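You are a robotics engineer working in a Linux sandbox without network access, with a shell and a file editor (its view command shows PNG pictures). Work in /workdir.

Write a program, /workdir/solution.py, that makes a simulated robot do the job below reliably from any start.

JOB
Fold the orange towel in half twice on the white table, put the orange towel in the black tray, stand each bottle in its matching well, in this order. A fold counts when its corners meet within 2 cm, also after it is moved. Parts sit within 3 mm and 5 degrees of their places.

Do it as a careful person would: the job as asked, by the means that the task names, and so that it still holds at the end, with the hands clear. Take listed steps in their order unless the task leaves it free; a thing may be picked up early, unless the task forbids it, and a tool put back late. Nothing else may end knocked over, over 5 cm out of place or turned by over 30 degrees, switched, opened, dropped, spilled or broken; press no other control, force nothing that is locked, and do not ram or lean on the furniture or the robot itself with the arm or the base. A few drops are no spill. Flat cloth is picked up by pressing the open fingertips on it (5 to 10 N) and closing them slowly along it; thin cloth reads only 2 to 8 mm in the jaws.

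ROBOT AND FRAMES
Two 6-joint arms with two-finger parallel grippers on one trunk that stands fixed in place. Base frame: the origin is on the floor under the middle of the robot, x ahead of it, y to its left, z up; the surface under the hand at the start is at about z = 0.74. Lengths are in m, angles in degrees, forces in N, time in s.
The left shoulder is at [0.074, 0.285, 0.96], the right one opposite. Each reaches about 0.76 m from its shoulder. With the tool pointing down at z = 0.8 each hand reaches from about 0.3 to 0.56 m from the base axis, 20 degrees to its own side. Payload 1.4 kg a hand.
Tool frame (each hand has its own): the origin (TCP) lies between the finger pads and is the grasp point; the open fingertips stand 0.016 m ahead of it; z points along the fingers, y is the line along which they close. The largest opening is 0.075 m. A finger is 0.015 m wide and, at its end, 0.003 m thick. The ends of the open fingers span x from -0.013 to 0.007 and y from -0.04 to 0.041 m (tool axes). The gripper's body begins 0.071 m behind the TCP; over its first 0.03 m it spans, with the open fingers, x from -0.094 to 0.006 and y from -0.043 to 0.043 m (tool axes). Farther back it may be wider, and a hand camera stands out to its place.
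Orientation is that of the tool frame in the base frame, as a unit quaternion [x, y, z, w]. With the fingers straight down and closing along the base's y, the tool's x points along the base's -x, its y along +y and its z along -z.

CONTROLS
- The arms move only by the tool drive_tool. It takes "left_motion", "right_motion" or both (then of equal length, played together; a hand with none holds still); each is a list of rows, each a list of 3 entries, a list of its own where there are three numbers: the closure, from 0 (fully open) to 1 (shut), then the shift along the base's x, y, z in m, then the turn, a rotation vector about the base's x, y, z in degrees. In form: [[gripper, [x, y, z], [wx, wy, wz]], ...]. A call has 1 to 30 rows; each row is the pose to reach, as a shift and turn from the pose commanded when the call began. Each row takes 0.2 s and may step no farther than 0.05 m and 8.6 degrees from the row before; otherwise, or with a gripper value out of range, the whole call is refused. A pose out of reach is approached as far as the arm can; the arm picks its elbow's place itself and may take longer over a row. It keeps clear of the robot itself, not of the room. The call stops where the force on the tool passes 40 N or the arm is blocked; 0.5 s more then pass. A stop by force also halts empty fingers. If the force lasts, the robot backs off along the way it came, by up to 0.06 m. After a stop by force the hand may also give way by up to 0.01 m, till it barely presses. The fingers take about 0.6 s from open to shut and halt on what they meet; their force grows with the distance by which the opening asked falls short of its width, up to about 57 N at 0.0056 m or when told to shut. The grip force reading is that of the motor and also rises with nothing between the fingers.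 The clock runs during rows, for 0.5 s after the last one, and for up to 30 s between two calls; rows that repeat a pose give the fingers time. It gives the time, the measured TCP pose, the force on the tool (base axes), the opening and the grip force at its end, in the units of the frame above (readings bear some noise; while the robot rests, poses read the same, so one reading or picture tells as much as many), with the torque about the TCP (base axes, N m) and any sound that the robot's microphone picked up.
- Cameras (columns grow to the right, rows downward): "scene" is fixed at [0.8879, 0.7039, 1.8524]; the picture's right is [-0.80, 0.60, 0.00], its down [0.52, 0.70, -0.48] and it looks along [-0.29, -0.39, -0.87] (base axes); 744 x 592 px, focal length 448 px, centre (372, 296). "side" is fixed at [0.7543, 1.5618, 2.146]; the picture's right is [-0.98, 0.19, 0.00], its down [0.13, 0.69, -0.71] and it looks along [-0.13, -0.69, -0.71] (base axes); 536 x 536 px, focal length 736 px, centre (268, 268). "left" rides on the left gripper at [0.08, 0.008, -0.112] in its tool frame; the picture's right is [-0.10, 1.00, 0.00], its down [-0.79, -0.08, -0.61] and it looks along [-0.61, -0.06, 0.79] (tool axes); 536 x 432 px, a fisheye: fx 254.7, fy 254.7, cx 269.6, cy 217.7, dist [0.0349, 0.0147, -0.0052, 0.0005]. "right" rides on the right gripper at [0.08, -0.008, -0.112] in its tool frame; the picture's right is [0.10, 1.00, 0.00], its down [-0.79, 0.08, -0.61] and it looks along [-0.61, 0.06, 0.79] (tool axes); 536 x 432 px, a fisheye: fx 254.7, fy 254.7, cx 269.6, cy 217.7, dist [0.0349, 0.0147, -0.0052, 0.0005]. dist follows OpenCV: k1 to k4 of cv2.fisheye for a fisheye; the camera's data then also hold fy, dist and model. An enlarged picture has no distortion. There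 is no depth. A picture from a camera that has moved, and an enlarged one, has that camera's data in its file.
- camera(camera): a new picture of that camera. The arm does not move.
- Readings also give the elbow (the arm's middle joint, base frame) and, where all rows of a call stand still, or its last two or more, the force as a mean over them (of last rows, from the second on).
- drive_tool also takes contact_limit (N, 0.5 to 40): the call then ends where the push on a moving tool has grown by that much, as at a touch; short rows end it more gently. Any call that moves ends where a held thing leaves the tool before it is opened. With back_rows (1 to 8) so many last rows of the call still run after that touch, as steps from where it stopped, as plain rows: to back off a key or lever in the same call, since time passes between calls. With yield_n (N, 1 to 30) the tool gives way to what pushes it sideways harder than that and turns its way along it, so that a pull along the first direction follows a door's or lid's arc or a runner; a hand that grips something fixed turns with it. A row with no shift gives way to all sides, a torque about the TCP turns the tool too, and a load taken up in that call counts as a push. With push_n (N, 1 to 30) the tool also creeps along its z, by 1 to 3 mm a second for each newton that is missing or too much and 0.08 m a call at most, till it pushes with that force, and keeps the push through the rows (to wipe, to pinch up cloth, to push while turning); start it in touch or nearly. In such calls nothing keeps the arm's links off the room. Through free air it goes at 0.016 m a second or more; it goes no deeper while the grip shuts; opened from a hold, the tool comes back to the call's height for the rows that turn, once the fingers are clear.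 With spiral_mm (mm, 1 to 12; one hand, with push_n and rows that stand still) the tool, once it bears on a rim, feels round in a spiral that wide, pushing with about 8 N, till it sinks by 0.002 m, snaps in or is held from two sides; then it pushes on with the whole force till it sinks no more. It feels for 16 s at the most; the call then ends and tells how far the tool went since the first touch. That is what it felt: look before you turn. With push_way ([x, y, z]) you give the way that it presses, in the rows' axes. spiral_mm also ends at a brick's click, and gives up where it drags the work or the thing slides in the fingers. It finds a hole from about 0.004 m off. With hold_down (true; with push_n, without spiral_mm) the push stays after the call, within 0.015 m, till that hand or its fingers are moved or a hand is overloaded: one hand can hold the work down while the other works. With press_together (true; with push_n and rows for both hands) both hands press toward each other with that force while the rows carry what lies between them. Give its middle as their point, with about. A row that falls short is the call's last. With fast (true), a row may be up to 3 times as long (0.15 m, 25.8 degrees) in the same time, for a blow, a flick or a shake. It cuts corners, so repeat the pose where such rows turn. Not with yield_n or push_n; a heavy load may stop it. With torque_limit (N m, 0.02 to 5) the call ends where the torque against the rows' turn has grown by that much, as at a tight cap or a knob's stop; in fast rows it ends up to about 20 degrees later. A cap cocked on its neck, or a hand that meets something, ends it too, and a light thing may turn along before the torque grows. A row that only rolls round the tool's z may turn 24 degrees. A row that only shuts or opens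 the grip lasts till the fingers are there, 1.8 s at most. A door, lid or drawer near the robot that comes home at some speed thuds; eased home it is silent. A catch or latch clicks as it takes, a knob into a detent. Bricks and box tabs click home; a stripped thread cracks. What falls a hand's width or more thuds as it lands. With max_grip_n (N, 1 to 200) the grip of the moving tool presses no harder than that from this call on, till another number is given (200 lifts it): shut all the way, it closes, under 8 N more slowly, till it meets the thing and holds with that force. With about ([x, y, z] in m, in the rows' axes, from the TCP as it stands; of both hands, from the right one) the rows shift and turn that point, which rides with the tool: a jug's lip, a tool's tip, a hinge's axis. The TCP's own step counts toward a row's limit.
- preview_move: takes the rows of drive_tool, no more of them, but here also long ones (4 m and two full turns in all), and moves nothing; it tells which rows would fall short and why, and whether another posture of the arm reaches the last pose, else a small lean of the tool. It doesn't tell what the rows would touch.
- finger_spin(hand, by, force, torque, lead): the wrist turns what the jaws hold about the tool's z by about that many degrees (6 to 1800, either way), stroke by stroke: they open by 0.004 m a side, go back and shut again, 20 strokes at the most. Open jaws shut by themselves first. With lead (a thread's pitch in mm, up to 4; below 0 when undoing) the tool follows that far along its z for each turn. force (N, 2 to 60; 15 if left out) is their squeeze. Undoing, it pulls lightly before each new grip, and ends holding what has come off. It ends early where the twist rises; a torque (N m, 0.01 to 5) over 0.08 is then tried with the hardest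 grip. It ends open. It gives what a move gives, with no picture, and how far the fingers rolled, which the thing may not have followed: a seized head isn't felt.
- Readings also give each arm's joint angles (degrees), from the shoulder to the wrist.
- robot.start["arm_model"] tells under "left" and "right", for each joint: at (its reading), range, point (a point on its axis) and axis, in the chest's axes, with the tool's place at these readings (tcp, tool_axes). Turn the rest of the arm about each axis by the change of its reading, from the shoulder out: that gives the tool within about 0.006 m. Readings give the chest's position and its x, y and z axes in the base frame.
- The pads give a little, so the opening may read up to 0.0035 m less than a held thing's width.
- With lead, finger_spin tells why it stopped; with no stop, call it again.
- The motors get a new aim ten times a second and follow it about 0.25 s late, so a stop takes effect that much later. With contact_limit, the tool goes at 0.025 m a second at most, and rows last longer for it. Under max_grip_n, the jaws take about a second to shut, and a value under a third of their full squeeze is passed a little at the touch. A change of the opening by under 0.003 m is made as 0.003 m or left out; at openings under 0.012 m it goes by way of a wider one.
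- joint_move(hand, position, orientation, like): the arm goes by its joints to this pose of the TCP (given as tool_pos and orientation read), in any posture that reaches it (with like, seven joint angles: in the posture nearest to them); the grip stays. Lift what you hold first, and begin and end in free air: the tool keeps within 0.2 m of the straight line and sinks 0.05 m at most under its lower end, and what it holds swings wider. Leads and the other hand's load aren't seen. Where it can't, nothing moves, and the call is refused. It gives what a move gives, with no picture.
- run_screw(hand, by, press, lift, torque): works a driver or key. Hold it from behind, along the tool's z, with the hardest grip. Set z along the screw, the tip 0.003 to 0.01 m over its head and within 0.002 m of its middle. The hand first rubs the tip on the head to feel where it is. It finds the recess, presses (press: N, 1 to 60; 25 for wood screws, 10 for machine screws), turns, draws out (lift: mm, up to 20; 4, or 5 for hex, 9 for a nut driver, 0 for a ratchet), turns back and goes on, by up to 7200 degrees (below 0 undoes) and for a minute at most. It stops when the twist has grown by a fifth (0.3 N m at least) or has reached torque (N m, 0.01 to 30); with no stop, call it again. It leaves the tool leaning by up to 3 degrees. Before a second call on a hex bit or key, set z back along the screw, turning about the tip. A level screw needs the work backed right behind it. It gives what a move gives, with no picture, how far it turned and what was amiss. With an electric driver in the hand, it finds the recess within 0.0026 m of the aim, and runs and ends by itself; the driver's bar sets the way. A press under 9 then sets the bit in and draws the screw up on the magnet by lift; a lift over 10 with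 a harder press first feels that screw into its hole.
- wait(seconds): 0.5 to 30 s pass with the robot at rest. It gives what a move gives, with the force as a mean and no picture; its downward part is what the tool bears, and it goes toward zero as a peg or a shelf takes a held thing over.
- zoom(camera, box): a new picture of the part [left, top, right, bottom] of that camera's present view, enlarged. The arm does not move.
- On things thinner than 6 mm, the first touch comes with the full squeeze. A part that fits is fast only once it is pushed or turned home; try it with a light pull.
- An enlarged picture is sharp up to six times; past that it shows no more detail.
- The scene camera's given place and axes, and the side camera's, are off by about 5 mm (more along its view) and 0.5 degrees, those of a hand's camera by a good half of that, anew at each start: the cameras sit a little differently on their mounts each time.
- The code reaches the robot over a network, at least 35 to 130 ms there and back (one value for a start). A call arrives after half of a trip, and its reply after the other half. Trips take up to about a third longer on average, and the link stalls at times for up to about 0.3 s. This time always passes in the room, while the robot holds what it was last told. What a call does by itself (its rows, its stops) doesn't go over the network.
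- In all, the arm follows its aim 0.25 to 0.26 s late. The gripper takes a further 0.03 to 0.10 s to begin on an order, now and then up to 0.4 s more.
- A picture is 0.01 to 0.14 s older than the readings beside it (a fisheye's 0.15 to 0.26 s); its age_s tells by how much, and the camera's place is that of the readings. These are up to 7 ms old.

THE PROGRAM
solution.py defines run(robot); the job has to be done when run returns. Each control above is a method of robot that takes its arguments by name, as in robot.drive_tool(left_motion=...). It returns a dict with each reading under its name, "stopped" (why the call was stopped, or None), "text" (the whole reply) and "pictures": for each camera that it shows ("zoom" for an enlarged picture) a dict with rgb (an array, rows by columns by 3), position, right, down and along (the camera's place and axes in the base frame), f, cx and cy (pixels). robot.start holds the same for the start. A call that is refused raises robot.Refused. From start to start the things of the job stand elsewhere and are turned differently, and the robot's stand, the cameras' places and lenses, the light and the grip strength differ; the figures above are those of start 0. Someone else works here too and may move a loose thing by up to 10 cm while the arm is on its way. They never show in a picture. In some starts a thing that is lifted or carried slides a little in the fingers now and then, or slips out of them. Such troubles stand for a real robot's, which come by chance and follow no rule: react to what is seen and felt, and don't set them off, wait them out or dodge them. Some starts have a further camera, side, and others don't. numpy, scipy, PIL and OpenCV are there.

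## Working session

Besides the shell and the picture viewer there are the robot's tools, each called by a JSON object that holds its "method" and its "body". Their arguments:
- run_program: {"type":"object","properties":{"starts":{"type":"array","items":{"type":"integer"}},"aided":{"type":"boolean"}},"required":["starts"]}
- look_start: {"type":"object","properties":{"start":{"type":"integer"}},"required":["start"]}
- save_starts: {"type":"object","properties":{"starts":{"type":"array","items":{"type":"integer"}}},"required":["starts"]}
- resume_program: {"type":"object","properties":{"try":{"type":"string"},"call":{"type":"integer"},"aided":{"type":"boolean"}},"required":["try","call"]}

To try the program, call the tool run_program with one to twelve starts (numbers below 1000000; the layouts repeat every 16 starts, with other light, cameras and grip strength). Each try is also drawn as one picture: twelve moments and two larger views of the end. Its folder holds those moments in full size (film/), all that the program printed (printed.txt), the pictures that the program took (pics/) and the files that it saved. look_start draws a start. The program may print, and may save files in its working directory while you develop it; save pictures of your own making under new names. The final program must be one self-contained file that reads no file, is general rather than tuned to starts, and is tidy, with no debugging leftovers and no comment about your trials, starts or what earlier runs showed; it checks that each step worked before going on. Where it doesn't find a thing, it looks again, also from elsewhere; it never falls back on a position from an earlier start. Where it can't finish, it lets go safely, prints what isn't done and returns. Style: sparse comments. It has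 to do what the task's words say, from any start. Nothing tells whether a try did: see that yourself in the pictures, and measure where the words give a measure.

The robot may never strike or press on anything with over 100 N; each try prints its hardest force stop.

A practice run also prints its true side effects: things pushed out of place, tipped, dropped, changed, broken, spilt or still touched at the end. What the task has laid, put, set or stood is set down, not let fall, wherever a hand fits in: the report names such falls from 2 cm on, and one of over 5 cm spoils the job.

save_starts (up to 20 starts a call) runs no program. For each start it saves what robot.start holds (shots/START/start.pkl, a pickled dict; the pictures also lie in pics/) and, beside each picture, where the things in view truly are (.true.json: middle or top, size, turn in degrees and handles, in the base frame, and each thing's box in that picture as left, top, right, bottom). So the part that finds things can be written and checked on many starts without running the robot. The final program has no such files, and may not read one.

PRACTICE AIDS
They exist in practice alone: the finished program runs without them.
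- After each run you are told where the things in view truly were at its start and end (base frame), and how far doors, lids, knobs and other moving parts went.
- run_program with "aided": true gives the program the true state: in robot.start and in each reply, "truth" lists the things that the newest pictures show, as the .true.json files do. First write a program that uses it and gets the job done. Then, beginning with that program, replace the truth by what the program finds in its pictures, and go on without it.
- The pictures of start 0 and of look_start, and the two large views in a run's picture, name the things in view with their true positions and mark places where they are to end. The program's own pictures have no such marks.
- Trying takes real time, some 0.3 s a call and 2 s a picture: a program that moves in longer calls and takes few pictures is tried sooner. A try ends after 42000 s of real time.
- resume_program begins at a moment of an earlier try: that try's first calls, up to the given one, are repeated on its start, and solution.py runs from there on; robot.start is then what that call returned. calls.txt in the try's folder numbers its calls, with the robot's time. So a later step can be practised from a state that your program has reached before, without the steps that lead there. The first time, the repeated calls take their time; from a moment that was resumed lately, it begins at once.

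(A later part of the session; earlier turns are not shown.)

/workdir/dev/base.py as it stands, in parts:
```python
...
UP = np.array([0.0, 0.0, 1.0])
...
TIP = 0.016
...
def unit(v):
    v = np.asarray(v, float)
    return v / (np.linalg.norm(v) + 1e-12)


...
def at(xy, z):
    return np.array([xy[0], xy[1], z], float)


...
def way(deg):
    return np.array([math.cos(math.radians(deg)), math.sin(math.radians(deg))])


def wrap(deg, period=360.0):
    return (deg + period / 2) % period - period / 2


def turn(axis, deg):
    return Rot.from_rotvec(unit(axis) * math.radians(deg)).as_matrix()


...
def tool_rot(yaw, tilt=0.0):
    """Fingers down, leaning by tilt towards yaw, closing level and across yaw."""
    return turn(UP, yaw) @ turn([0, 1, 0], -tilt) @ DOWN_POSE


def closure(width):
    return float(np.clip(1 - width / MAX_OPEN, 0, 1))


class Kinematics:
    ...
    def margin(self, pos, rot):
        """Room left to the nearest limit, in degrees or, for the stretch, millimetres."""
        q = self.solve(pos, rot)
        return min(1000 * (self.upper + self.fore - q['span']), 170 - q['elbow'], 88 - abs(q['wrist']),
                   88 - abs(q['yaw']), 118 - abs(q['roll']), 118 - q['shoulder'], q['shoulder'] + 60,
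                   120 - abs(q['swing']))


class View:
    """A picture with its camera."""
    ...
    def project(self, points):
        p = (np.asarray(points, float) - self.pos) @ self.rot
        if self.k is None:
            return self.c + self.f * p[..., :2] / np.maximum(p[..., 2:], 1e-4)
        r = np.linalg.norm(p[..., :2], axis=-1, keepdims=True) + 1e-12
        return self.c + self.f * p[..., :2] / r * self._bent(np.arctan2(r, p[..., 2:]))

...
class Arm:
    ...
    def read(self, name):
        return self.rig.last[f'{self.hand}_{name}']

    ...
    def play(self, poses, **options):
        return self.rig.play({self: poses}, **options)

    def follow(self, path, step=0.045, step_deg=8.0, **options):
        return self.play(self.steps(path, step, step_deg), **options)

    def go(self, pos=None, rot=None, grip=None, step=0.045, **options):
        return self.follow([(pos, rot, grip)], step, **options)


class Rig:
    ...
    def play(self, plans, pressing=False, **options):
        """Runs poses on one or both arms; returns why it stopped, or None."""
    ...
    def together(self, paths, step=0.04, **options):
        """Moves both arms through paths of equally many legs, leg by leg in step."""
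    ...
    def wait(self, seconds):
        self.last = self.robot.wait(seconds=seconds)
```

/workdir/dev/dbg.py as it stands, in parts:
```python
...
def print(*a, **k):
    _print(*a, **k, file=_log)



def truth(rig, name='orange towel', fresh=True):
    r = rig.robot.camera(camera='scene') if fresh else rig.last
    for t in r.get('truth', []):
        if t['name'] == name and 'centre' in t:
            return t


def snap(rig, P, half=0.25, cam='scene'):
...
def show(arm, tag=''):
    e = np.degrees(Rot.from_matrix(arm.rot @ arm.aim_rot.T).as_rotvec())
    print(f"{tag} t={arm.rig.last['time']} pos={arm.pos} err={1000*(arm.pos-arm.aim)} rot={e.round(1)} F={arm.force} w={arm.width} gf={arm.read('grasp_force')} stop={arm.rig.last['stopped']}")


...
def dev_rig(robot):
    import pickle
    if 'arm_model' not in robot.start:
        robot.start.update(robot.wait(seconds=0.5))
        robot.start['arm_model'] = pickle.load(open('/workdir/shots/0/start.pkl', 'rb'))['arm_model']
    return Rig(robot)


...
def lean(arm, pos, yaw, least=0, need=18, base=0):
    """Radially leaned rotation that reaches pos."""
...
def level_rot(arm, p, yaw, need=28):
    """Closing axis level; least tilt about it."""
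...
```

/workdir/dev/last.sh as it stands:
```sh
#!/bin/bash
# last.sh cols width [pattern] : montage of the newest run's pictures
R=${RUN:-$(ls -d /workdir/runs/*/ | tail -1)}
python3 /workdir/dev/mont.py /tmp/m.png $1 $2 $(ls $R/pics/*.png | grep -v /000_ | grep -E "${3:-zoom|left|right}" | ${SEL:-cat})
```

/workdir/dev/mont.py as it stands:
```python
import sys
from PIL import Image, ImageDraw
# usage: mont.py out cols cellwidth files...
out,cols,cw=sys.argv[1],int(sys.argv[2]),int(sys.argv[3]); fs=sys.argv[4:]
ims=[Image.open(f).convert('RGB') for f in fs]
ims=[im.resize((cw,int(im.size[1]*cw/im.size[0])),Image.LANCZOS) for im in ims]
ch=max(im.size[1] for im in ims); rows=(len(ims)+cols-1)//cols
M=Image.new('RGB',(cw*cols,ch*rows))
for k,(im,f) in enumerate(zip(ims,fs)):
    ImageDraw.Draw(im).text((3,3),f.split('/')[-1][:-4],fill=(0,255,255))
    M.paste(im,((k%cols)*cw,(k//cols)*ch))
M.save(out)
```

View /tmp/m.png

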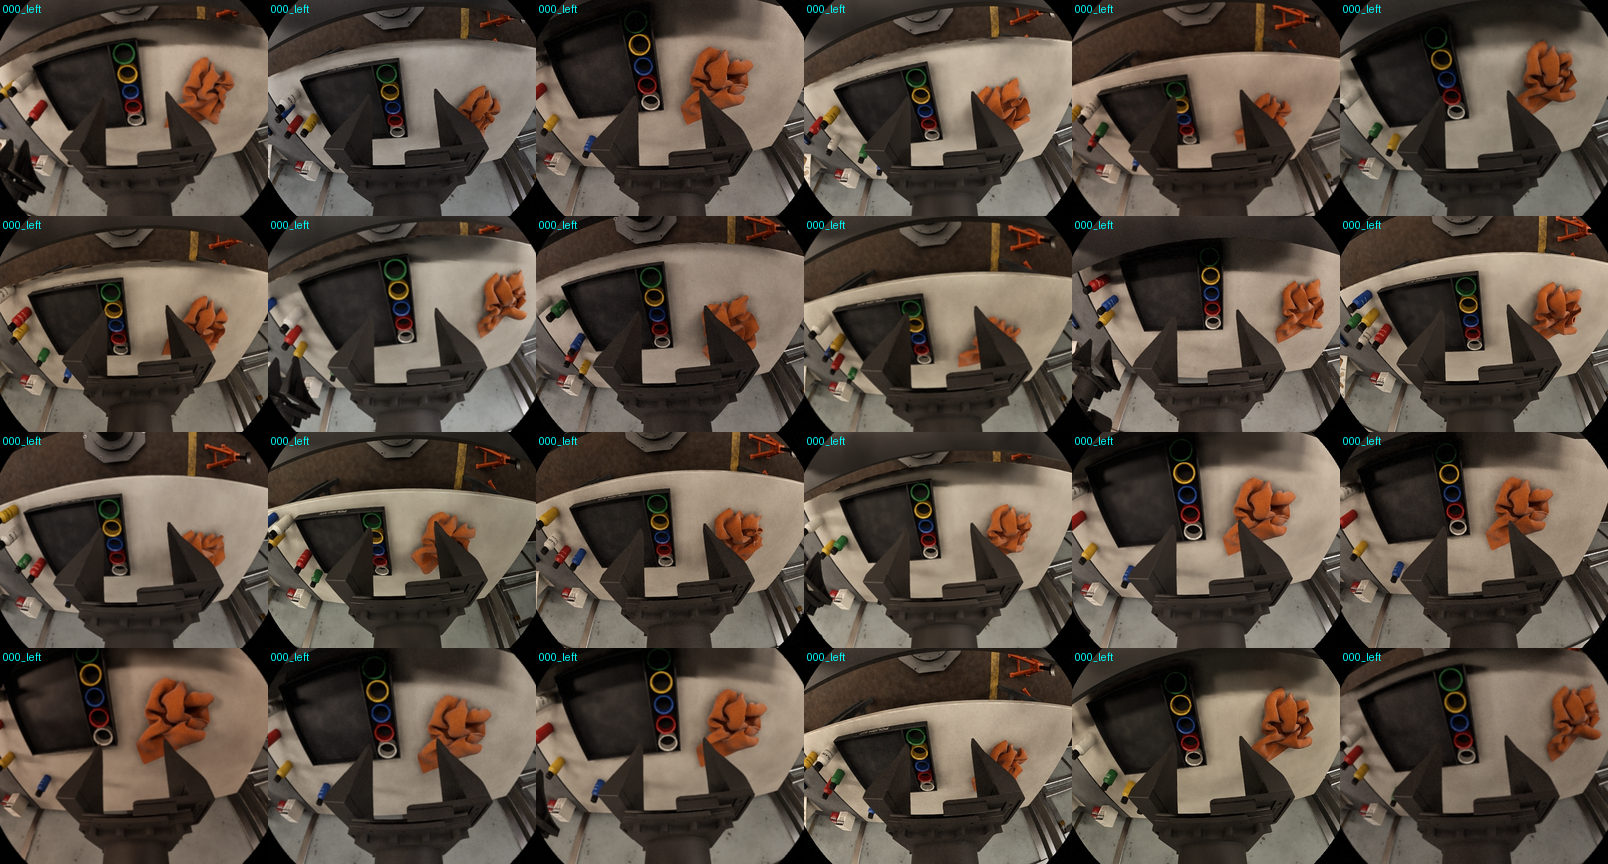

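```bash
cd /workdir; cat > /tmp/t.py <<'E'
exec(open('/workdir/dev/base.py').read())
import pickle,json,glob,os
np.set_printoptions(precision=2,suppress=True,linewidth=200)
def white(rgb):
    p=rgb.reshape(-1,3)[::7].astype(float); v=p.max(1); s=1-p.min(1)/(v+1)
    p=p[(s<0.45)&(v<250)]; v=p.mean(1)
    w=np.median(p[v>np.percentile(v,70)],0); return w
for d in sorted(glob.glob('shots/*'),key=lambda s:int(s.split('/')[1]))[::2]:
    s=pickle.load(open(d+'/start.pkl','rb'))
    for cam in ('left',):
        rgb=s['pictures'][cam]['rgb']; w=white(rgb)
        x=(rgb/w*0.6).astype(np.float32); hsv=cv2.cvtColor(x,cv2.COLOR_RGB2HSV)
        tj=json.load(open(f'{d}/pics/000_{cam}.true.json'))
        tj=tj['things'] if isinstance(tj,dict) and 'things' in tj else tj
        t=[t for t in tj if t['name']=='orange towel']
        if not t: continue
        l,tp,r,b=t[0]['box']
        h=hsv[tp:b,l:r].reshape(-1,3); m=(h[:,1]>0.45)&(h[:,2]>0.1)
        g=h[(h[:,1]<0.45)&(h[:,2]>0.25)]
        print(d,w,'H',np.percentile(wrap(h[m,0]),[1,10,50,90,99]),'S',np.percentile(h[m,1],[5,50,95]),'V',np.percentile(h[m,2],[5,50,95]),'tableS',np.percentile(g[:,1],[50,90]))
E
python3 /tmp/t.py
```

```text
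shots/0 [156. 138. 120.] H [14.51 17.35 20.26 23.52 24.94] S [0.52 0.7  0.81] V [0.28 0.54 0.7 ] tableS [0.03 0.12]
shots/2 [156. 137. 121.] H [10.14 16.58 20.57 22.91 24.1 ] S [0.5  0.71 0.88] V [0.21 0.52 0.65] tableS [0.03 0.19]
shots/4 [161. 138. 118.] H [14.92 17.33 20.18 22.7  23.78] S [0.5  0.71 0.83] V [0.22 0.48 0.59] tableS [0.05 0.24]
shots/6 [162. 143. 120.] H [14.46 17.19 20.46 23.24 24.32] S [0.52 0.74 0.88] V [0.22 0.48 0.64] tableS [0.02 0.16]
shots/8 [150. 134. 120.] H [13.75 17.21 20.45 23.34 24.84] S [0.51 0.74 0.85] V [0.24 0.49 0.63] tableS [0.04 0.21]
shots/10 [167. 150. 134.] H [13.49 17.6  20.76 23.09 24.35] S [0.51 0.73 0.86] V [0.29 0.52 0.67] tableS [0.04 0.18]
shots/12 [167. 152. 135.] H [16.29 17.89 20.71 22.61 23.47] S [0.49 0.72 0.81] V [0.31 0.51 0.6 ] tableS [0.05 0.36]
shots/14 [165. 147. 127.] H [12.97 17.09 20.79 23.14 24.5 ] S [0.52 0.75 0.89] V [0.22 0.47 0.62] tableS [0.04 0.34]
shots/18 [173. 156. 138.] H [12.32 16.98 20.65 22.95 23.7 ] S [0.5  0.71 0.88] V [0.2  0.54 0.66] tableS [0.02 0.18]
shots/50 [146. 120. 100.] H [12.36 17.48 21.1  23.84 24.76] S [0.54 0.74 0.9 ] V [0.21 0.49 0.68] tableS [0.02 0.14]
shots/82 [159. 141. 123.] H [11.67 17.54 21.17 23.52 24.44] S [0.5  0.72 0.88] V [0.22 0.52 0.65] tableS [0.02 0.13]
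shots/101 [160. 145. 122.] H [12.67 17.2  20.96 23.06 24.24] S [0.52 0.75 0.9 ] V [0.21 0.5  0.66] tableS [0.05 0.17]
shots/105 [209. 188. 165.] H [17.61 19.56 21.77 23.68 25.21] S [0.48 0.64 0.78] V [0.28 0.52 0.6 ] tableS [0.07 0.28]
shots/108 [173. 170. 163.] H [15.89 18.02 21.18 23.67 24.85] S [0.49 0.68 0.79] V [0.35 0.53 0.62] tableS [0.07 0.4 ]
shots/110 [155. 137. 119.] H [13.57 17.19 20.48 22.86 24.04] S [0.52 0.75 0.86] V [0.25 0.47 0.62] tableS [0.03 0.3 ]
shots/115 [201. 178. 156.] H [15.86 18.21 21.73 25.06 26.18] S [0.49 0.72 0.83] V [0.29 0.5  0.64] tableS [0.02 0.26]
shots/122 [161. 142. 122.] H [14.24 17.68 20.71 23.24 24.43] S [0.51 0.73 0.85] V [0.27 0.52 0.65] tableS [0.02 0.13]
shots/134 [161. 148. 136.] H [13.9  17.56 21.16 24.09 25.2 ] S [0.51 0.74 0.86] V [0.23 0.51 0.66] tableS [0.03 0.14]
```

```bash
cd /workdir; cat > /tmp/t.py <<'E'
exec(open('/workdir/dev/base.py').read())
import pickle,json,glob,os
from PIL import Image,ImageDraw
M=Image.new('RGB',(4*400,2*300))
for k,(st,cam) in enumerate([(s,c) for c in ('left','right') for s in (3,4,8,13)]):
    s=pickle.load(open(f'shots/{st}/start.pkl','rb'))
    v=View(s['pictures'][cam]); R=Rot.from_quat(s[cam+'_orientation']).as_matrix(); p=np.array(s[cam+'_tool_pos'])
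    print(st,cam,((v.pos-p)@R).round(4),v.f,v.c)
    im=Image.fromarray((255*(v.rgb/255.)**0.6).astype(np.uint8)).crop((170,130,370,280)).resize((400,300),Image.LANCZOS); d=ImageDraw.Draw(im)
    for x,c in ((-.013,'red'),(-.003,'lime'),(.007,'cyan')):
        for y in (-.0375,.0375):
            u=(v.project(p+R@[x,y,.016])+.5-[170,130])*2; d.ellipse([*(u-2),*(u+2)],fill=c)
    M.paste(im,((k%4)*400,(k//4)*300))
M.save('/tmp/m.png')
E
python3 /tmp/t.py
```

```text
3 left [ 0.08    0.0078 -0.1108] 254.7 [269.1 217.2]
4 left [ 0.0801  0.0076 -0.1106] 254.7 [269.1 217.2]
8 left [ 0.08    0.0079 -0.1101] 254.7 [269.1 217.2]
13 left [ 0.08    0.0078 -0.1101] 254.7 [269.1 217.2]
3 right [ 0.0793 -0.0083 -0.1121] 254.7 [269.1 217.2]
4 right [ 0.0805 -0.009  -0.1122] 254.7 [269.1 217.2]
8 right [ 0.0803 -0.009  -0.1123] 254.7 [269.1 217.2]
13 right [ 0.0796 -0.0072 -0.1122] 254.7 [269.1 217.2]
```

View /tmp/m.png

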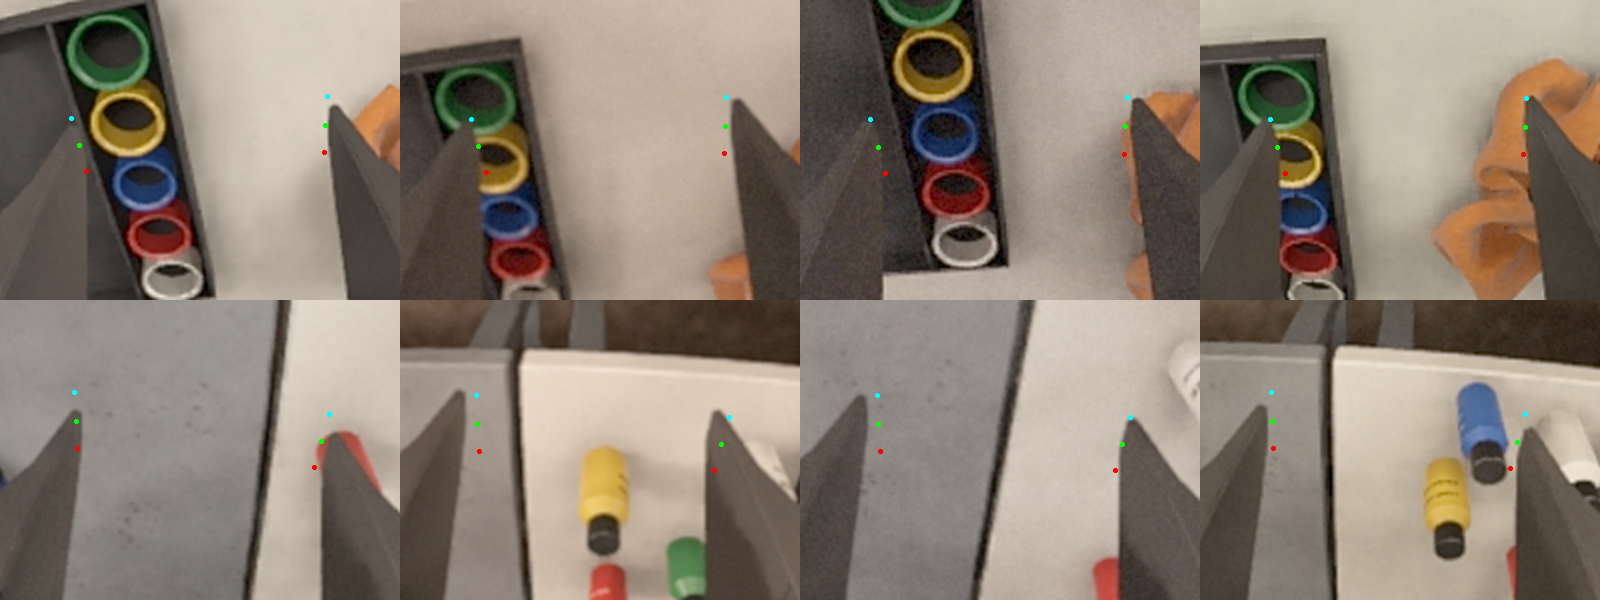

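```bash
cd /workdir; cat > dev/see.py <<'E'


def white_of(rgb):
    """Colour cast of a picture, from its brighter, pale pixels."""
    p = rgb.reshape(-1, 3)[::5].astype(float)
    top = p.max(1)
    p = p[(p.min(1) > 0.55 * top) & (top < 250)]
    level = p.mean(1)
    white = np.median(p[level >= np.percentile(level, 70)], 0)
    return white / white.mean()


def to_hsv(rgb, white):
    return cv2.cvtColor(cv2.GaussianBlur((rgb / white / 255).astype(np.float32), (0, 0), 0.7), cv2.COLOR_RGB2HSV)


def is_orange(hsv):
    return (np.abs(hsv[..., 0] - 20) < 11) & (hsv[..., 1] > 0.42) & (hsv[..., 2] > 0.08)


class Patch:
    """A level square of the scene, resampled from a picture."""

    def __init__(self, view, centre, half, z, cell):
        self.cell, self.origin = cell, np.asarray(centre, float)[:2] - half
        ticks = np.arange(int(2 * half / cell) + 1) * cell
        self.xy = self.origin + np.stack(np.meshgrid(ticks, ticks), -1)
        self.pixels = view.project(np.dstack([self.xy, np.full(self.xy.shape[:2], z)])).astype(np.float32)

    def sample(self, image):
        return cv2.remap(image.astype(np.float32), self.pixels[..., 0], self.pixels[..., 1], cv2.INTER_LINEAR)
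E
cat > dev/e7.py <<'E'

TABLE = 0.74
ENDS = np.array([0.0, 0.0, TIP])


def look(arm):
    rig = arm.rig
    rig.wait(0.5)
    r = rig.robot.camera(camera=arm.hand)
    rig.truth = [t for t in r.get('truth', []) if t['name'] == 'orange towel']
    v = View(r['pictures'][arm.hand])
    if not hasattr(arm, 'white'):
        arm.white = white_of(v.rgb)
    v.hsv = to_hsv(v.rgb, arm.white)
    return v


def tips(arm):
    return arm.pos + arm.rot @ ENDS


def tip_near(view, guess, outward, z, radius=0.04):
    patch = Patch(view, guess, radius, z, 0.001)
    cloth = patch.sample(is_orange(view.hsv)) > 0.5
    cloth &= np.linalg.norm(patch.xy - guess, axis=-1) < radius
    cloth = cv2.morphologyEx(cloth.astype(np.uint8), cv2.MORPH_OPEN, np.ones((3, 3), np.uint8)) > 0
    if cloth.sum() < 30:
        return None
    p = patch.xy[cloth]
    d = p @ outward
    return p[d > d.max() - 0.0012].mean(0)


def take_tip(arm, tip, outward, yaw, inset=0.009, width=0.05):
    R = level_rot(arm, tip, yaw)
    tcp = lambda xy, z: at(xy, z) - R @ ENDS
    arm.follow([(tcp(tip, 0.87), lean(arm, tcp(tip, 0.87), yaw), closure(width)), (tcp(tip, 0.775), R, None)], step=0.035)
    seen = tip_near(look(arm), tip, outward, TABLE + 0.004)
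    print('  hover', arm.hand, 'moved', 1000 * (seen - tip))
    tip = seen
    aim = tip - outward * inset + (arm.aim - arm.pos)[:2]
    deep = TABLE - 0.014
    for k in range(4):
        arm.follow([(tcp(aim, 0.757), R, None)], step=0.02)
        arm.follow([(tcp(aim, deep), R, None)], step=0.008, pressing=True)
        floor = tips(arm)[2]
        tip = tip_near(look(arm), tip, outward, floor + 0.004, 0.03)
        miss = tip - outward * inset - tips(arm)[:2]
        show(arm, 'touch'); print('  floor', floor, 'miss', 1000 * miss)
        if abs(miss @ outward) < 0.003 and np.linalg.norm(miss) < 0.007 and floor - deep > 0.005:
            break
        aim = aim + miss
        deep = floor - 0.011
        arm.go(arm.aim + UP * (floor + 0.012 - deep), step=0.02)
    arm.floor = floor
    arm.play([(arm.aim, arm.aim_rot, 1.0)] * 2, pressing=True, max_grip_n=40)
    arm.go(tcp(aim, floor + 0.025), step=0.02)
    show(arm, 'held')
    return arm.width > 0.001


def put_tip(arm, guess, outward, yaw, inset=0.008):
    R = level_rot(arm, guess, yaw)
    tcp = lambda xy, z: at(xy, z) - R @ ENDS
    arm.go(tcp(guess - outward * 0.025, arm.floor + 0.025), R, step=0.02)
    goal = tip_near(look(arm), guess, outward, arm.floor + 0.004)
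    print('  put', arm.hand, 'moved', 1000 * (goal - guess))
    aim = goal - outward * inset + (arm.aim - arm.pos)[:2]
    arm.go(tcp(aim, arm.floor + 0.011), R, step=0.01)
    look(arm); print(arm.rig.truth[0]['own_corners'])
    print('  put err', 1000 * (tips(arm) - at(goal - outward * inset, arm.floor + 0.011)))


def run(robot):
    rig = dev_rig(robot); L, R = rig.left, rig.right
    T = truth(rig); C = np.array(T['own_corners'])[:, :2]; c = np.array(T['centre'])[:2]
    yaws = {R: 45, L: -45}
    for arm, i in ((R, 1), (L, 0)):
        take_tip(arm, C[i], unit(C[i] - c), yaws[arm])
    half = 0.168
    ym, xe = 0.32, 0.22
    def pose(arm, x, z):
        pos = np.array([x, ym + half * (1 if arm is L else -1), z])
        rot = lean(arm, pos, yaws[arm])
        pos = pos - rot @ ENDS
        return pos, lean(arm, pos, yaws[arm]), None
    def both(*legs, step=0.03):
        rig.together({arm: [pose(arm, *l) for l in legs] for arm in (L, R)}, step)
        show(L); show(R)
    both((0.33, 0.9), (0.30, 1.0), (xe, 1.13))
    rig.wait(1)
    snap(rig, [0.3, ym, 0.93], 0.3)
    both((xe + 0.07, 1.08), (xe + 0.15, 1.02), (xe + 0.25, 0.93))
    snap(rig, [0.35, ym, 0.85], 0.3)
    both((xe + 0.20, 0.88), (xe + 0.11, 0.81))
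    snap(rig, [0.35, ym, 0.8], 0.25)
    T = truth(rig); C = np.array(T['own_corners'])[:, :2]
    for arm, j in ((R, 2), (L, 3)):
        put_tip(arm, C[j], -way(yaws[arm]), yaws[arm])
    snap(rig, [0.35, ym, 0.8], 0.25)
    rig.together({a: [(None, None, 0.6), (None, None, 0.6)] for a in yaws})
    rig.together({a: [(a.aim + UP * 0.1, lean(a, a.aim + UP * 0.1, yaws[a]), None)] for a in yaws}, 0.02)
    rig.together({L: [([0.25, 0.45, 1.0], tool_rot(0, 20), None)], R: [([0.25, -0.1, 1.0], tool_rot(30, 20), None)]})
    snap(rig, [0.35, ym, 0.75], 0.25)
E
cat dev/base.py dev/see.py dev/dbg.py dev/e7.py > solution.py
```

```text
(no output)
```

{"method": "resume_program", "body": {"try": "008_start7", "call": 58, "aided": true}}

```text
start 7: the program ran to its end; ended at 171 s after 50 calls; force stops 0; side effects: none; picture: runs/014_start7/film.png
truly, at the start (base frame, m): orange towel middle [0.398, 0.407, 0.759], its own corners [[0.324, 0.462, 0.743], [0.294, 0.348, 0.743], [0.573, 0.357, 0.745], [0.408, 0.523, 0.743]], 31% lying open; white table top [0.55, 0.115, 0.74], turned -90.0 degrees; black tray top [0.37, -0.108, 0.744], turned -90.0 degrees; glaze bottle middle [0.327, -0.305, 0.795], turned 20.0 degrees; polish bottle middle [0.395, -0.37, 0.795], turned 10.0 degrees; sealant bottle middle [0.257, -0.414, 0.79], turned 83.0 degrees; compound bottle middle [0.481, -0.403, 0.79], turned 16.0 degrees; wax bottle middle [0.638, -0.307, 0.785], turned 86.0 degrees; black tray middle [0.37, -0.075, 0.755], turned -90.0 degrees
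truly, at the end (base frame, m): orange towel middle [0.395, 0.337, 0.748], its own corners [[0.372, 0.518, 0.756], [0.281, 0.18, 0.744], [0.269, 0.207, 0.743], [0.361, 0.529, 0.745]], 48% lying open; white table top [0.55, 0.115, 0.74], turned -90.0 degrees; black tray top [0.37, -0.108, 0.744], turned -90.0 degrees; glaze bottle middle [0.327, -0.305, 0.795], turned 20.0 degrees; polish bottle middle [0.395, -0.37, 0.795], turned 10.0 degrees; sealant bottle middle [0.257, -0.414, 0.79], turned 83.0 degrees; compound bottle middle [0.481, -0.403, 0.79], turned 16.0 degrees; wax bottle middle [0.638, -0.307, 0.785], turned 86.0 degrees; black tray middle [0.37, -0.075, 0.755], turned -90.0 degrees
```

```bash
cd /workdir; R=$(ls -d runs/*/ | tail -1); cat $R/log.txt; dev/last.sh 5 320
```

```text
  hover right moved [-2.6667 15.3333]
touch t=124.8 pos=[0.3136 0.1714 0.7632] err=[ 0.8024  0.9083 21.8198] rot=[0.4 0.1 0.1] F=[-0.4 -1.8  6.3] w=0.049 gf=0.1 stop=None
  floor 0.7478359991846164 miss [-7.449  -6.7524]
touch t=129.2 pos=[0.3055 0.1643 0.7639] err=[ 0.1514  0.5607 11.6838] rot=[0.1 0.3 0. ] F=[1.9 1.8 4.4] w=0.049 gf=0.0 stop=None
  floor 0.7484049729586995 miss [ 1.0449 -1.2273]
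held t=132.7 pos=[0.3033 0.1621 0.7809] err=[-2.0486 -1.6393 -7.8852] rot=[-0.3  0.8  0. ] F=[ 0.7  0.1 -1.4] w=0.0027 gf=51.3 stop=None
  hover left moved [-5.6667 -5.3333]
touch t=140.2 pos=[0.3016 0.5011 0.756 ] err=[-0.9427 -1.2515 14.    ] rot=[ 0.1  0.1 -0.2] F=[-3.  -1.8  9.7] w=0.0498 gf=0.1 stop=None
  floor 0.7399000639900176 miss [-1.4067 -0.0237]
held t=143.6 pos=[0.2972 0.5    0.7809] err=[-5.3427 -2.3515 -0.0001] rot=[0.2 0.9 0.1] F=[-2.3 -2.5  0.3] w=0.0027 gf=50.9 stop=None
 t=147.3 pos=[0.2126 0.4761 1.1393] err=[-0.7344 -4.0679 -2.9567] rot=[-1.3  1.2 -0.5] F=[ 0.7 -1.5 -4. ] w=0.0025 gf=51.0 stop=None
 t=147.3 pos=[0.2176 0.1424 1.1368] err=[ 1.3088  0.8775 -4.7094] rot=[-0.6 -0.   0.1] F=[-1.4 -4.1 -5.2] w=0.002 gf=51.0 stop=None
  towel [[0.217, 0.48, 1.125], [0.223, 0.146, 1.115], [0.188, 0.168, 0.787], [0.268, 0.511, 0.824]] 0.17 1.133
 t=152.4 pos=[0.466  0.4868 0.9481] err=[-1.9759 -0.2719  2.2557] rot=[ 0.4 -0.2 -0.5] F=[-7.4 -3.2 -3.2] w=0.0025 gf=51.3 stop=None
 t=152.4 pos=[0.4606 0.1452 0.9432] err=[-2.207   1.1298  1.3097] rot=[0.2 0.6 0. ] F=[-4.4 -3.2 -0.8] w=0.002 gf=51.6 stop=None
  towel [[0.468, 0.486, 0.935], [0.467, 0.145, 0.923], [0.282, 0.18, 0.743], [0.361, 0.529, 0.744]] 0.54 0.949
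 t=154.8 pos=[0.3285 0.4877 0.8265] err=[-1.5 -0.3  0.5] rot=[ 0.4  0.3 -0.2] F=[ 5.3  1.4 -0.3] w=0.0025 gf=50.6 stop=None
 t=154.8 pos=[0.3295 0.1502 0.828 ] err=[1.7616 1.9861 2.6198] rot=[ 0.7 -0.3  0.3] F=[-1.9 -2.5  0.5] w=0.0018 gf=51.3 stop=None
  towel [[0.329, 0.482, 0.813], [0.335, 0.142, 0.808], [0.282, 0.18, 0.743], [0.361, 0.529, 0.744]] 0.5 0.824
  put right moved [-10.6667  14.3333]
[[0.329, 0.483, 0.813], [0.283, 0.184, 0.75], [0.272, 0.187, 0.743], [0.361, 0.529, 0.744]]
  put err [ 0.5292 -2.514  -2.3439]
  put left moved [1.3333 1.6667]
[[0.369, 0.516, 0.758], [0.283, 0.184, 0.75], [0.272, 0.21, 0.743], [0.361, 0.529, 0.745]]
  put err [-0.7634 -2.2005  3.9023]
  towel [[0.369, 0.516, 0.758], [0.283, 0.184, 0.75], [0.272, 0.21, 0.743], [0.361, 0.529, 0.745]] 0.47 0.774
  towel [[0.372, 0.518, 0.756], [0.281, 0.18, 0.744], [0.269, 0.207, 0.743], [0.361, 0.529, 0.745]] 0.48 0.772
```

View /tmp/m.png

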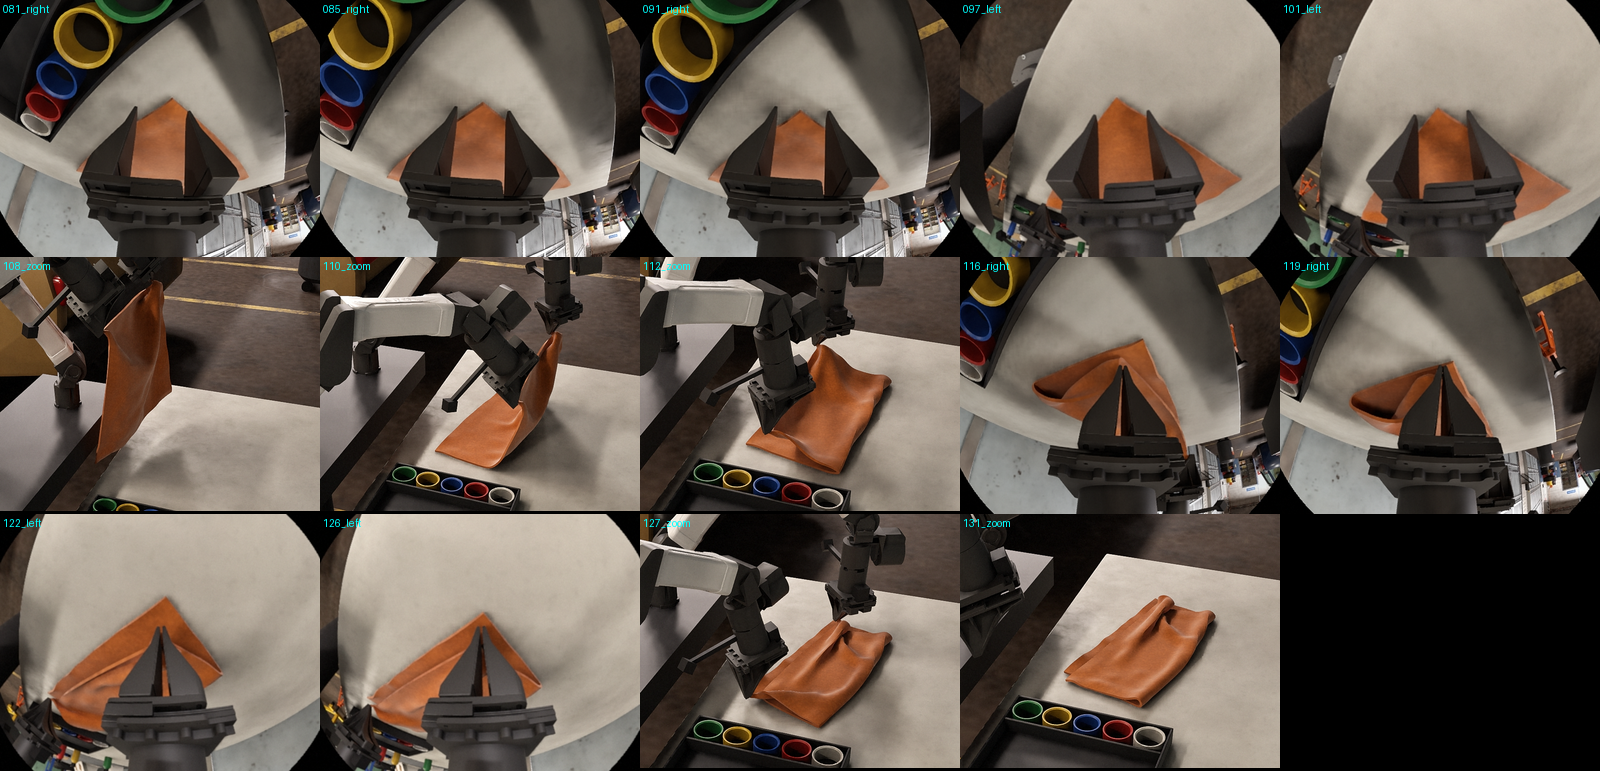

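```bash
cd /workdir; cat runs/014_start7/calls.txt | sed -n 59,90p | tr '\n' ';'; python3 - <<'E'
s=open('/workdir/dev/e7.py').read()
i=s.index('def run(')
open('/workdir/dev/tip.py','w').write(s[:i])
open('/workdir/dev/e7.py','w').write(s[i:])
E
cat > dev/e8.py <<'E'
def run(robot):
    rig = dev_rig(robot); L, R = rig.left, rig.right
    ym, xe = 0.32, 0.25
    def pose(arm, x, z, half, yaw):
        s = 1 if arm is L else -1
        pos = np.array([x, ym + half * s, z])
        rot = lean(arm, pos, -s * yaw)
        pos = pos - rot @ ENDS
        return pos, lean(arm, pos, -s * yaw), None
    def both(*legs, step=0.03):
        rig.together({arm: [pose(arm, *l) for l in legs] for arm in (L, R)}, step)
        show(L); show(R)
    both((0.33, 0.9, .175, 45), (0.30, 1.0, .175, 45), (xe, 1.13, .175, 45))
    for half, yaw in ((.175, 45), (.182, 45), (.19, 45), (.182, 65), (.182, 15), (.182, -10)):
        both((xe, 1.13, half, yaw))
        rig.wait(2)
        print(half, yaw, L.force, R.force)
        snap(rig, [0.27, ym, 0.95], 0.25)
E
cat dev/base.py dev/see.py dev/dbg.py dev/tip.py dev/e8.py > solution.py
```

```text
59 114.0 s camera;60 119.9 s drive_tool;61 121.0 s wait;62 121.1 s camera;63 122.3 s drive_tool;64 123.7 s drive_tool;65 124.8 s wait;66 125.0 s camera;67 126.0 s drive_tool;68 126.9 s drive_tool;69 128.1 s drive_tool;70 129.2 s wait;71 129.4 s camera;72 131.7 s drive_tool;73 132.7 s drive_tool;74 135.3 s drive_tool;75 136.5 s wait;76 136.6 s camera;77 137.6 s drive_tool;78 139.1 s drive_tool;79 140.2 s wait;80 140.3 s camera;81 142.6 s drive_tool;82 143.6 s drive_tool;83 147.3 s drive_tool;84 148.9 s wait;85 149.1 s camera;86 149.2 s zoom;87 152.4 s drive_tool;88 152.7 s zoom;89 154.8 s drive_tool;90 154.9 s zoom;
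```

{"method": "resume_program", "body": {"try": "014_start7", "call": 82, "aided": true}}

```text
start 7: the program ran to its end; ended at 172 s after 20 calls; force stops 0; side effects: pk towel is still touched; picture: runs/015_start7/film.png
truly, at the start (base frame, m): orange towel middle [0.398, 0.407, 0.759], its own corners [[0.324, 0.462, 0.743], [0.294, 0.348, 0.743], [0.573, 0.357, 0.745], [0.408, 0.523, 0.743]], 31% lying open; white table top [0.55, 0.115, 0.74], turned -90.0 degrees; black tray top [0.37, -0.108, 0.744], turned -90.0 degrees; glaze bottle middle [0.327, -0.305, 0.795], turned 20.0 degrees; polish bottle middle [0.395, -0.37, 0.795], turned 10.0 degrees; sealant bottle middle [0.257, -0.414, 0.79], turned 83.0 degrees; compound bottle middle [0.481, -0.403, 0.79], turned 16.0 degrees; wax bottle middle [0.638, -0.307, 0.785], turned 86.0 degrees; black tray middle [0.37, -0.075, 0.755], turned -90.0 degrees
truly, at the end (base frame, m): orange towel middle [0.271, 0.345, 0.985], its own corners [[0.244, 0.484, 1.122], [0.246, 0.148, 1.127], [0.266, 0.196, 0.787], [0.304, 0.546, 0.845]], 10% lying open; white table top [0.55, 0.115, 0.74], turned -90.0 degrees; black tray top [0.37, -0.108, 0.744], turned -90.0 degrees; glaze bottle middle [0.327, -0.305, 0.795], turned 20.0 degrees; polish bottle middle [0.395, -0.37, 0.795], turned 10.0 degrees; sealant bottle middle [0.257, -0.414, 0.79], turned 83.0 degrees; compound bottle middle [0.481, -0.403, 0.79], turned 16.0 degrees; wax bottle middle [0.638, -0.307, 0.785], turned 86.0 degrees
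```

```bash
cd /workdir; R=$(ls -d runs/*/ | tail -1); grep -v " t=" $R/log.txt; dev/last.sh 3 520
```

```text
0.175 45 [ 0.1 -0.7  0.2] [ 0.5  0.8 -0.8]
  towel [[0.249, 0.487, 1.124], [0.255, 0.144, 1.125], [0.285, 0.156, 0.792], [0.307, 0.508, 0.824]] 0.14 1.134
0.182 45 [ 0.6 -2.1 -0.2] [0.2 3.6 2.6]
  towel [[0.25, 0.491, 1.123], [0.252, 0.142, 1.126], [0.284, 0.156, 0.793], [0.306, 0.508, 0.823]] 0.13 1.133
   ! left 155.5 astray [  2.1096 -11.7262  -8.2443] 4.4 
   ! right 155.5 astray [ 1.127  15.0927 13.2097] 3.7 
0.19 45 [-0.3 -3.8 -0.5] [-0.7  2.4 -2. ]
  towel [[0.25, 0.493, 1.119], [0.25, 0.141, 1.134], [0.292, 0.146, 0.802], [0.303, 0.5, 0.817]] 0.13 1.141
   lean: margin only left [0.25  0.502 1.13 ] 17.492265769275917 36
0.182 65 [ 0.5 -3.9  0.8] [1.  5.3 0.5]
  towel [[0.25, 0.496, 1.125], [0.247, 0.139, 1.117], [0.312, 0.169, 0.787], [0.295, 0.518, 0.819]] 0.13 1.129
0.182 15 [ 0.1 -5.5 -1.2] [1.4 5.2 0.4]
  towel [[0.246, 0.492, 1.125], [0.248, 0.145, 1.121], [0.295, 0.189, 0.785], [0.303, 0.54, 0.839]] 0.1 1.144
   ! left 168.9 astray [ -0.751  -12.1247  -4.3082] 5.7 
0.182 -10 [ 0.3 -6.2 -0.6] [ 0.2  6.4 -0.7]
  towel [[0.244, 0.484, 1.122], [0.246, 0.148, 1.127], [0.266, 0.196, 0.787], [0.304, 0.546, 0.845]] 0.1 1.149
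```

View /tmp/m.png

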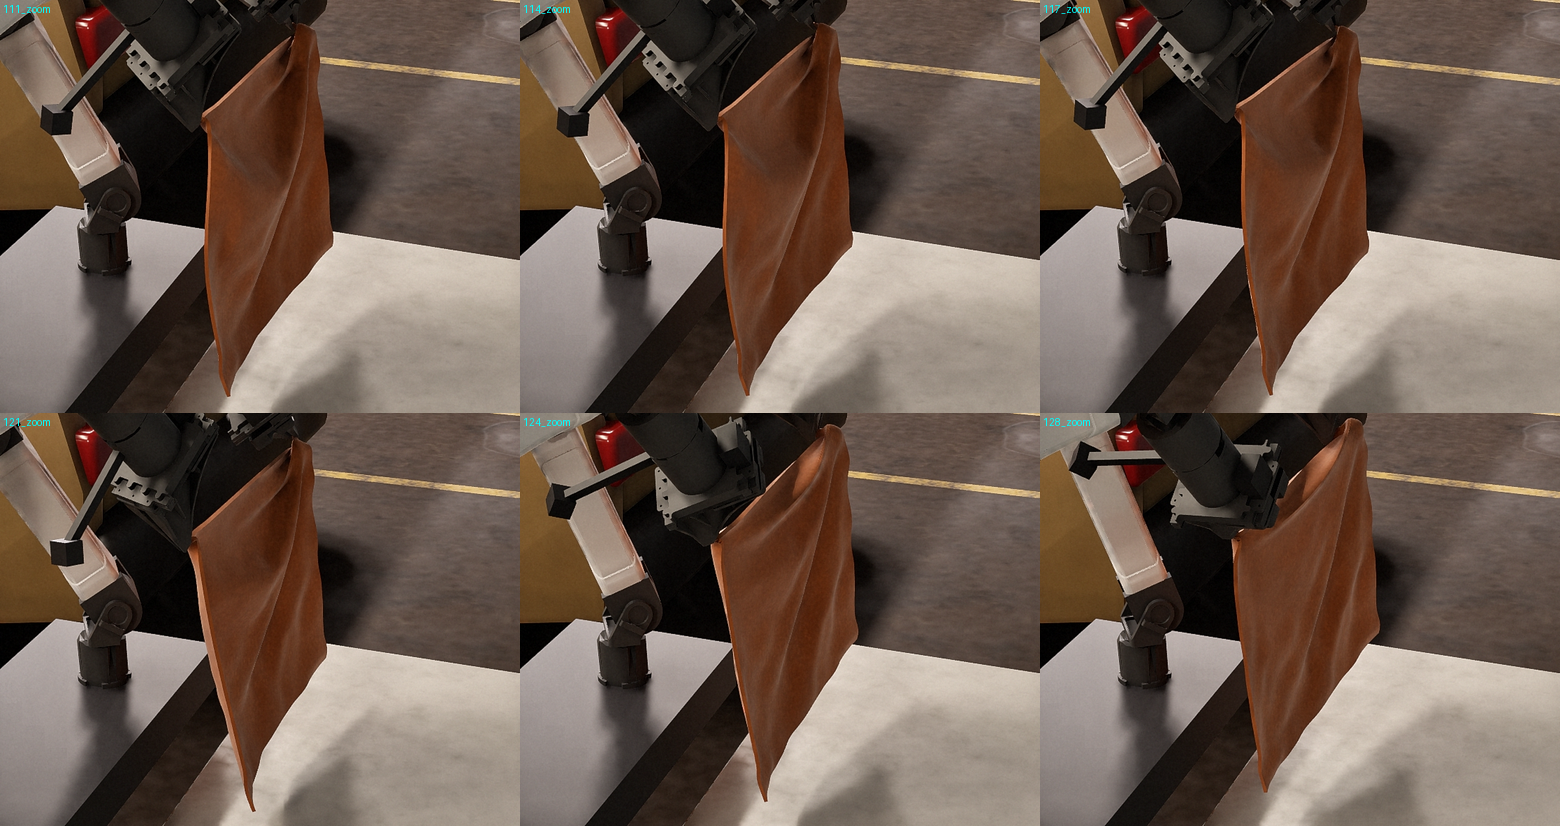

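```bash
cd /workdir; python3 - <<'E'
s=open('/workdir/dev/tip.py').read()
s=s.replace("""def take_tip(arm, tip, outward, yaw, inset=0.009, width=0.05):
    R = level_rot(arm, tip, yaw)
""","""def banked(arm, p, yaw, side, bank):
    return turn(np.cross(UP, at(side, 0)), bank) @ level_rot(arm, p, yaw)


def lowest(arm):
    return tips(arm)[2] - abs(arm.rot[2, 1]) * arm.width / 2


def take_tip(arm, tip, outward, yaw, side, bank=15, inset=0.009, width=0.045):
    R = banked(arm, tip, yaw, side, bank)
    print('  margin', arm.kin.margin(at(tip, 0.75), R))
""").replace("floor = tips(arm)[2]","floor = lowest(arm)").replace("tcp(tip, 0.775)","tcp(tip, 0.78)").replace("tcp(aim, 0.757)","tcp(aim, 0.762)").replace("floor + 0.012 - deep","floor + 0.018 - deep")
s=s.replace("""def put_tip(arm, guess, outward, yaw, inset=0.008):
    R = level_rot(arm, guess, yaw)""","""def put_tip(arm, guess, outward, yaw, side, bank=30, inset=0.008):
    R = banked(arm, guess, yaw, side, bank)
    print('  margin', arm.kin.margin(at(guess, 0.76), R))""")
open('/workdir/dev/tip.py','w').write(s)
s=open('/workdir/dev/e7.py').read()
s=s.replace("yaws = {R: 45, L: -45}","yaws = {R: 45, L: -45}; sides = {R: way(135), L: way(225)}").replace("unit(C[i] - c), yaws[arm])","unit(C[i] - c), yaws[arm], sides[arm]); look(arm)").replace("-way(yaws[arm]), yaws[arm])","-way(yaws[arm]), yaws[arm], sides[arm], 20)").replace("half = 0.168","half = 0.176")
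open('/workdir/dev/e7.py','w').write(s)
E
cat dev/base.py dev/see.py dev/dbg.py dev/tip.py dev/e7.py > solution.py
```

```text
(no output)
```

{"method": "resume_program", "body": {"try": "008_start7", "call": 58, "aided": true}}

```text
start 7: the program ran to its end; ended at 176 s after 54 calls; force stops 0; side effects: none; picture: runs/016_start7/film.png
truly, at the start (base frame, m): orange towel middle [0.398, 0.407, 0.759], its own corners [[0.324, 0.462, 0.743], [0.294, 0.348, 0.743], [0.573, 0.357, 0.745], [0.408, 0.523, 0.743]], 31% lying open; white table top [0.55, 0.115, 0.74], turned -90.0 degrees; black tray top [0.37, -0.108, 0.744], turned -90.0 degrees; glaze bottle middle [0.327, -0.305, 0.795], turned 20.0 degrees; polish bottle middle [0.395, -0.37, 0.795], turned 10.0 degrees; sealant bottle middle [0.257, -0.414, 0.79], turned 83.0 degrees; compound bottle middle [0.481, -0.403, 0.79], turned 16.0 degrees; wax bottle middle [0.638, -0.307, 0.785], turned 86.0 degrees; black tray middle [0.37, -0.075, 0.755], turned -90.0 degrees
truly, at the end (base frame, m): orange towel middle [0.311, 0.496, 0.761], its own corners [[0.254, 0.506, 0.781], [0.225, 0.563, 0.757], [0.374, 0.439, 0.743], [0.223, 0.501, 0.764]], 24% lying open; white table top [0.55, 0.115, 0.74], turned -90.0 degrees; black tray top [0.37, -0.108, 0.744], turned -90.0 degrees; glaze bottle middle [0.327, -0.305, 0.795], turned 20.0 degrees; polish bottle middle [0.395, -0.37, 0.795], turned 10.0 degrees; sealant bottle middle [0.257, -0.414, 0.79], turned 83.0 degrees; compound bottle middle [0.481, -0.403, 0.79], turned 16.0 degrees; wax bottle middle [0.638, -0.307, 0.785], turned 86.0 degrees; black tray middle [0.37, -0.075, 0.755], turned -90.0 degrees
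```

```bash
cd /workdir; R=$(ls -d runs/*/ | tail -1); cat $R/log.txt; dev/last.sh 5 320
```

```text
  margin 20.226893692196825
  hover right moved [-2.6667 14.3333]
touch t=125.2 pos=[0.3114 0.1734 0.7691] err=[ 1.232   0.6788 28.2439] rot=[ 0.4 -0.2  0.3] F=[-2.6 -2.7  8.1] w=0.0457 gf=0.1 stop=None
  floor 0.7482016464060308 miss [-9.8177 -6.3664]
touch t=130.0 pos=[0.301  0.1653 0.7699] err=[ 0.6497 -1.0549 17.8422] rot=[-0.2  0.   0. ] F=[0.7 1.9 5.5] w=0.0457 gf=0.0 stop=None
  floor 0.7488866568703749 miss [-0.0225  2.2403]
held t=133.4 pos=[0.3004 0.1633 0.7814] err=[ 0.0497 -3.0549 -7.3428] rot=[-0.8  0.3  0. ] F=[-0.4 -0.6 -0.9] w=0.0 gf=39.3 stop=None
  margin 33.1991411109116
  hover left moved [3.8 2.2]
touch t=142.3 pos=[0.3113 0.5112 0.7638] err=[ 3.247   5.1716 22.3452] rot=[ 2.  -0.4 -0.2] F=[-3.8 -4.2 17.8] w=0.0447 gf=0.1 stop=None
  floor 0.7419476235095998 miss [-2.713   0.9927]
held t=145.8 pos=[0.3042 0.5061 0.7832] err=[-3.853   0.0716  0.7976] rot=[ 0.6  0.8 -0. ] F=[ 0.  -0.3 -1.6] w=0.003 gf=51.3 stop=None
 t=150.7 pos=[0.213  0.4845 1.139 ] err=[-0.7707 -3.8691 -3.6082] rot=[-1.5  1.2 -0.4] F=[ 1.7 -0.5  0. ] w=0.0027 gf=51.0 stop=None
 t=150.7 pos=[0.2178 0.1354 1.1382] err=[ 1.4296  1.4721 -3.6903] rot=[-0.4  0.2 -0.2] F=[-1.  -4.1 -5.1] w=0.0 gf=39.1 stop=None
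  towel [[0.214, 0.503, 1.114], [0.212, 0.528, 0.794], [0.413, 0.406, 0.743], [0.141, 0.476, 0.836]] 0.21 1.126
 t=155.9 pos=[0.4658 0.4951 0.9479] err=[-2.191   0.0604  2.0557] rot=[ 0.9 -0.1 -0.2] F=[-6.5 -1.9 -2.1] w=0.0025 gf=50.7 stop=None
 t=155.9 pos=[0.4618 0.1357 0.9446] err=[-0.9368 -0.4345  2.7097] rot=[0.2 0.1 0.1] F=[-6.5 -6.9 -1.1] w=0.0 gf=39.4 stop=None
  towel [[0.46, 0.504, 0.922], [0.266, 0.534, 0.757], [0.414, 0.408, 0.743], [0.262, 0.473, 0.769]] 0.25 0.941
 t=158.1 pos=[0.3287 0.4953 0.8269] err=[-1.3 -0.7  0.9] rot=[ 0.4  0.3 -0. ] F=[ 2.7  1.3 -0.8] w=0.0025 gf=51.1 stop=None
 t=158.1 pos=[0.329  0.1404 0.827 ] err=[ 1.0112 -0.2927  1.4753] rot=[ 0.  -0.1  0.2] F=[-3.5 -5.2 -0.6] w=0.0 gf=39.2 stop=None
  towel [[0.321, 0.499, 0.802], [0.268, 0.534, 0.759], [0.414, 0.407, 0.743], [0.266, 0.473, 0.77]] 0.24 0.818
   level: margin only right [0.414 0.407] 45 (-127.3947184253944, 44)
  margin -149.2885519038133
   ! right 159.6 astray [ -79.235 -238.202   33.098] 32.5 right hand out of reach, approached as far as the arm can: row 3 (row 3: the arm can't take that pose from this posture; short by 0.016 m and 2.0 degrees)
  put right moved [-38.6667  -0.6667]
   ! right 161.7 astray [ -28.6475 -223.5145   49.298 ] 31.9 right hand out of reach, approached as far as the arm can: row 1 (row 1: the arm can't take that pose from this posture; short by 0.008 m and 1.0 degrees)
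[[0.321, 0.499, 0.802], [0.268, 0.534, 0.759], [0.414, 0.407, 0.743], [0.266, 0.473, 0.77]]
  put err [ -36.6973 -226.2319   43.4101]
  margin 16.772905890558917
  put left moved [-19.1429  34.1429]
   ! left 167.7 astray [16.8474  8.9307 14.9173] 4.4 
[[0.26, 0.51, 0.761], [0.218, 0.554, 0.758], [0.374, 0.438, 0.743], [0.221, 0.491, 0.76]]
  put err [11.0065  5.5977 15.3695]
  towel [[0.26, 0.51, 0.761], [0.218, 0.554, 0.758], [0.374, 0.438, 0.743], [0.221, 0.491, 0.76]] 0.24 0.791
   ! left 173.7 astray [-19.4 -10.5 -13.4] 4.5 
  towel [[0.254, 0.506, 0.781], [0.225, 0.563, 0.757], [0.374, 0.439, 0.743], [0.223, 0.501, 0.764]] 0.24 0.797
```

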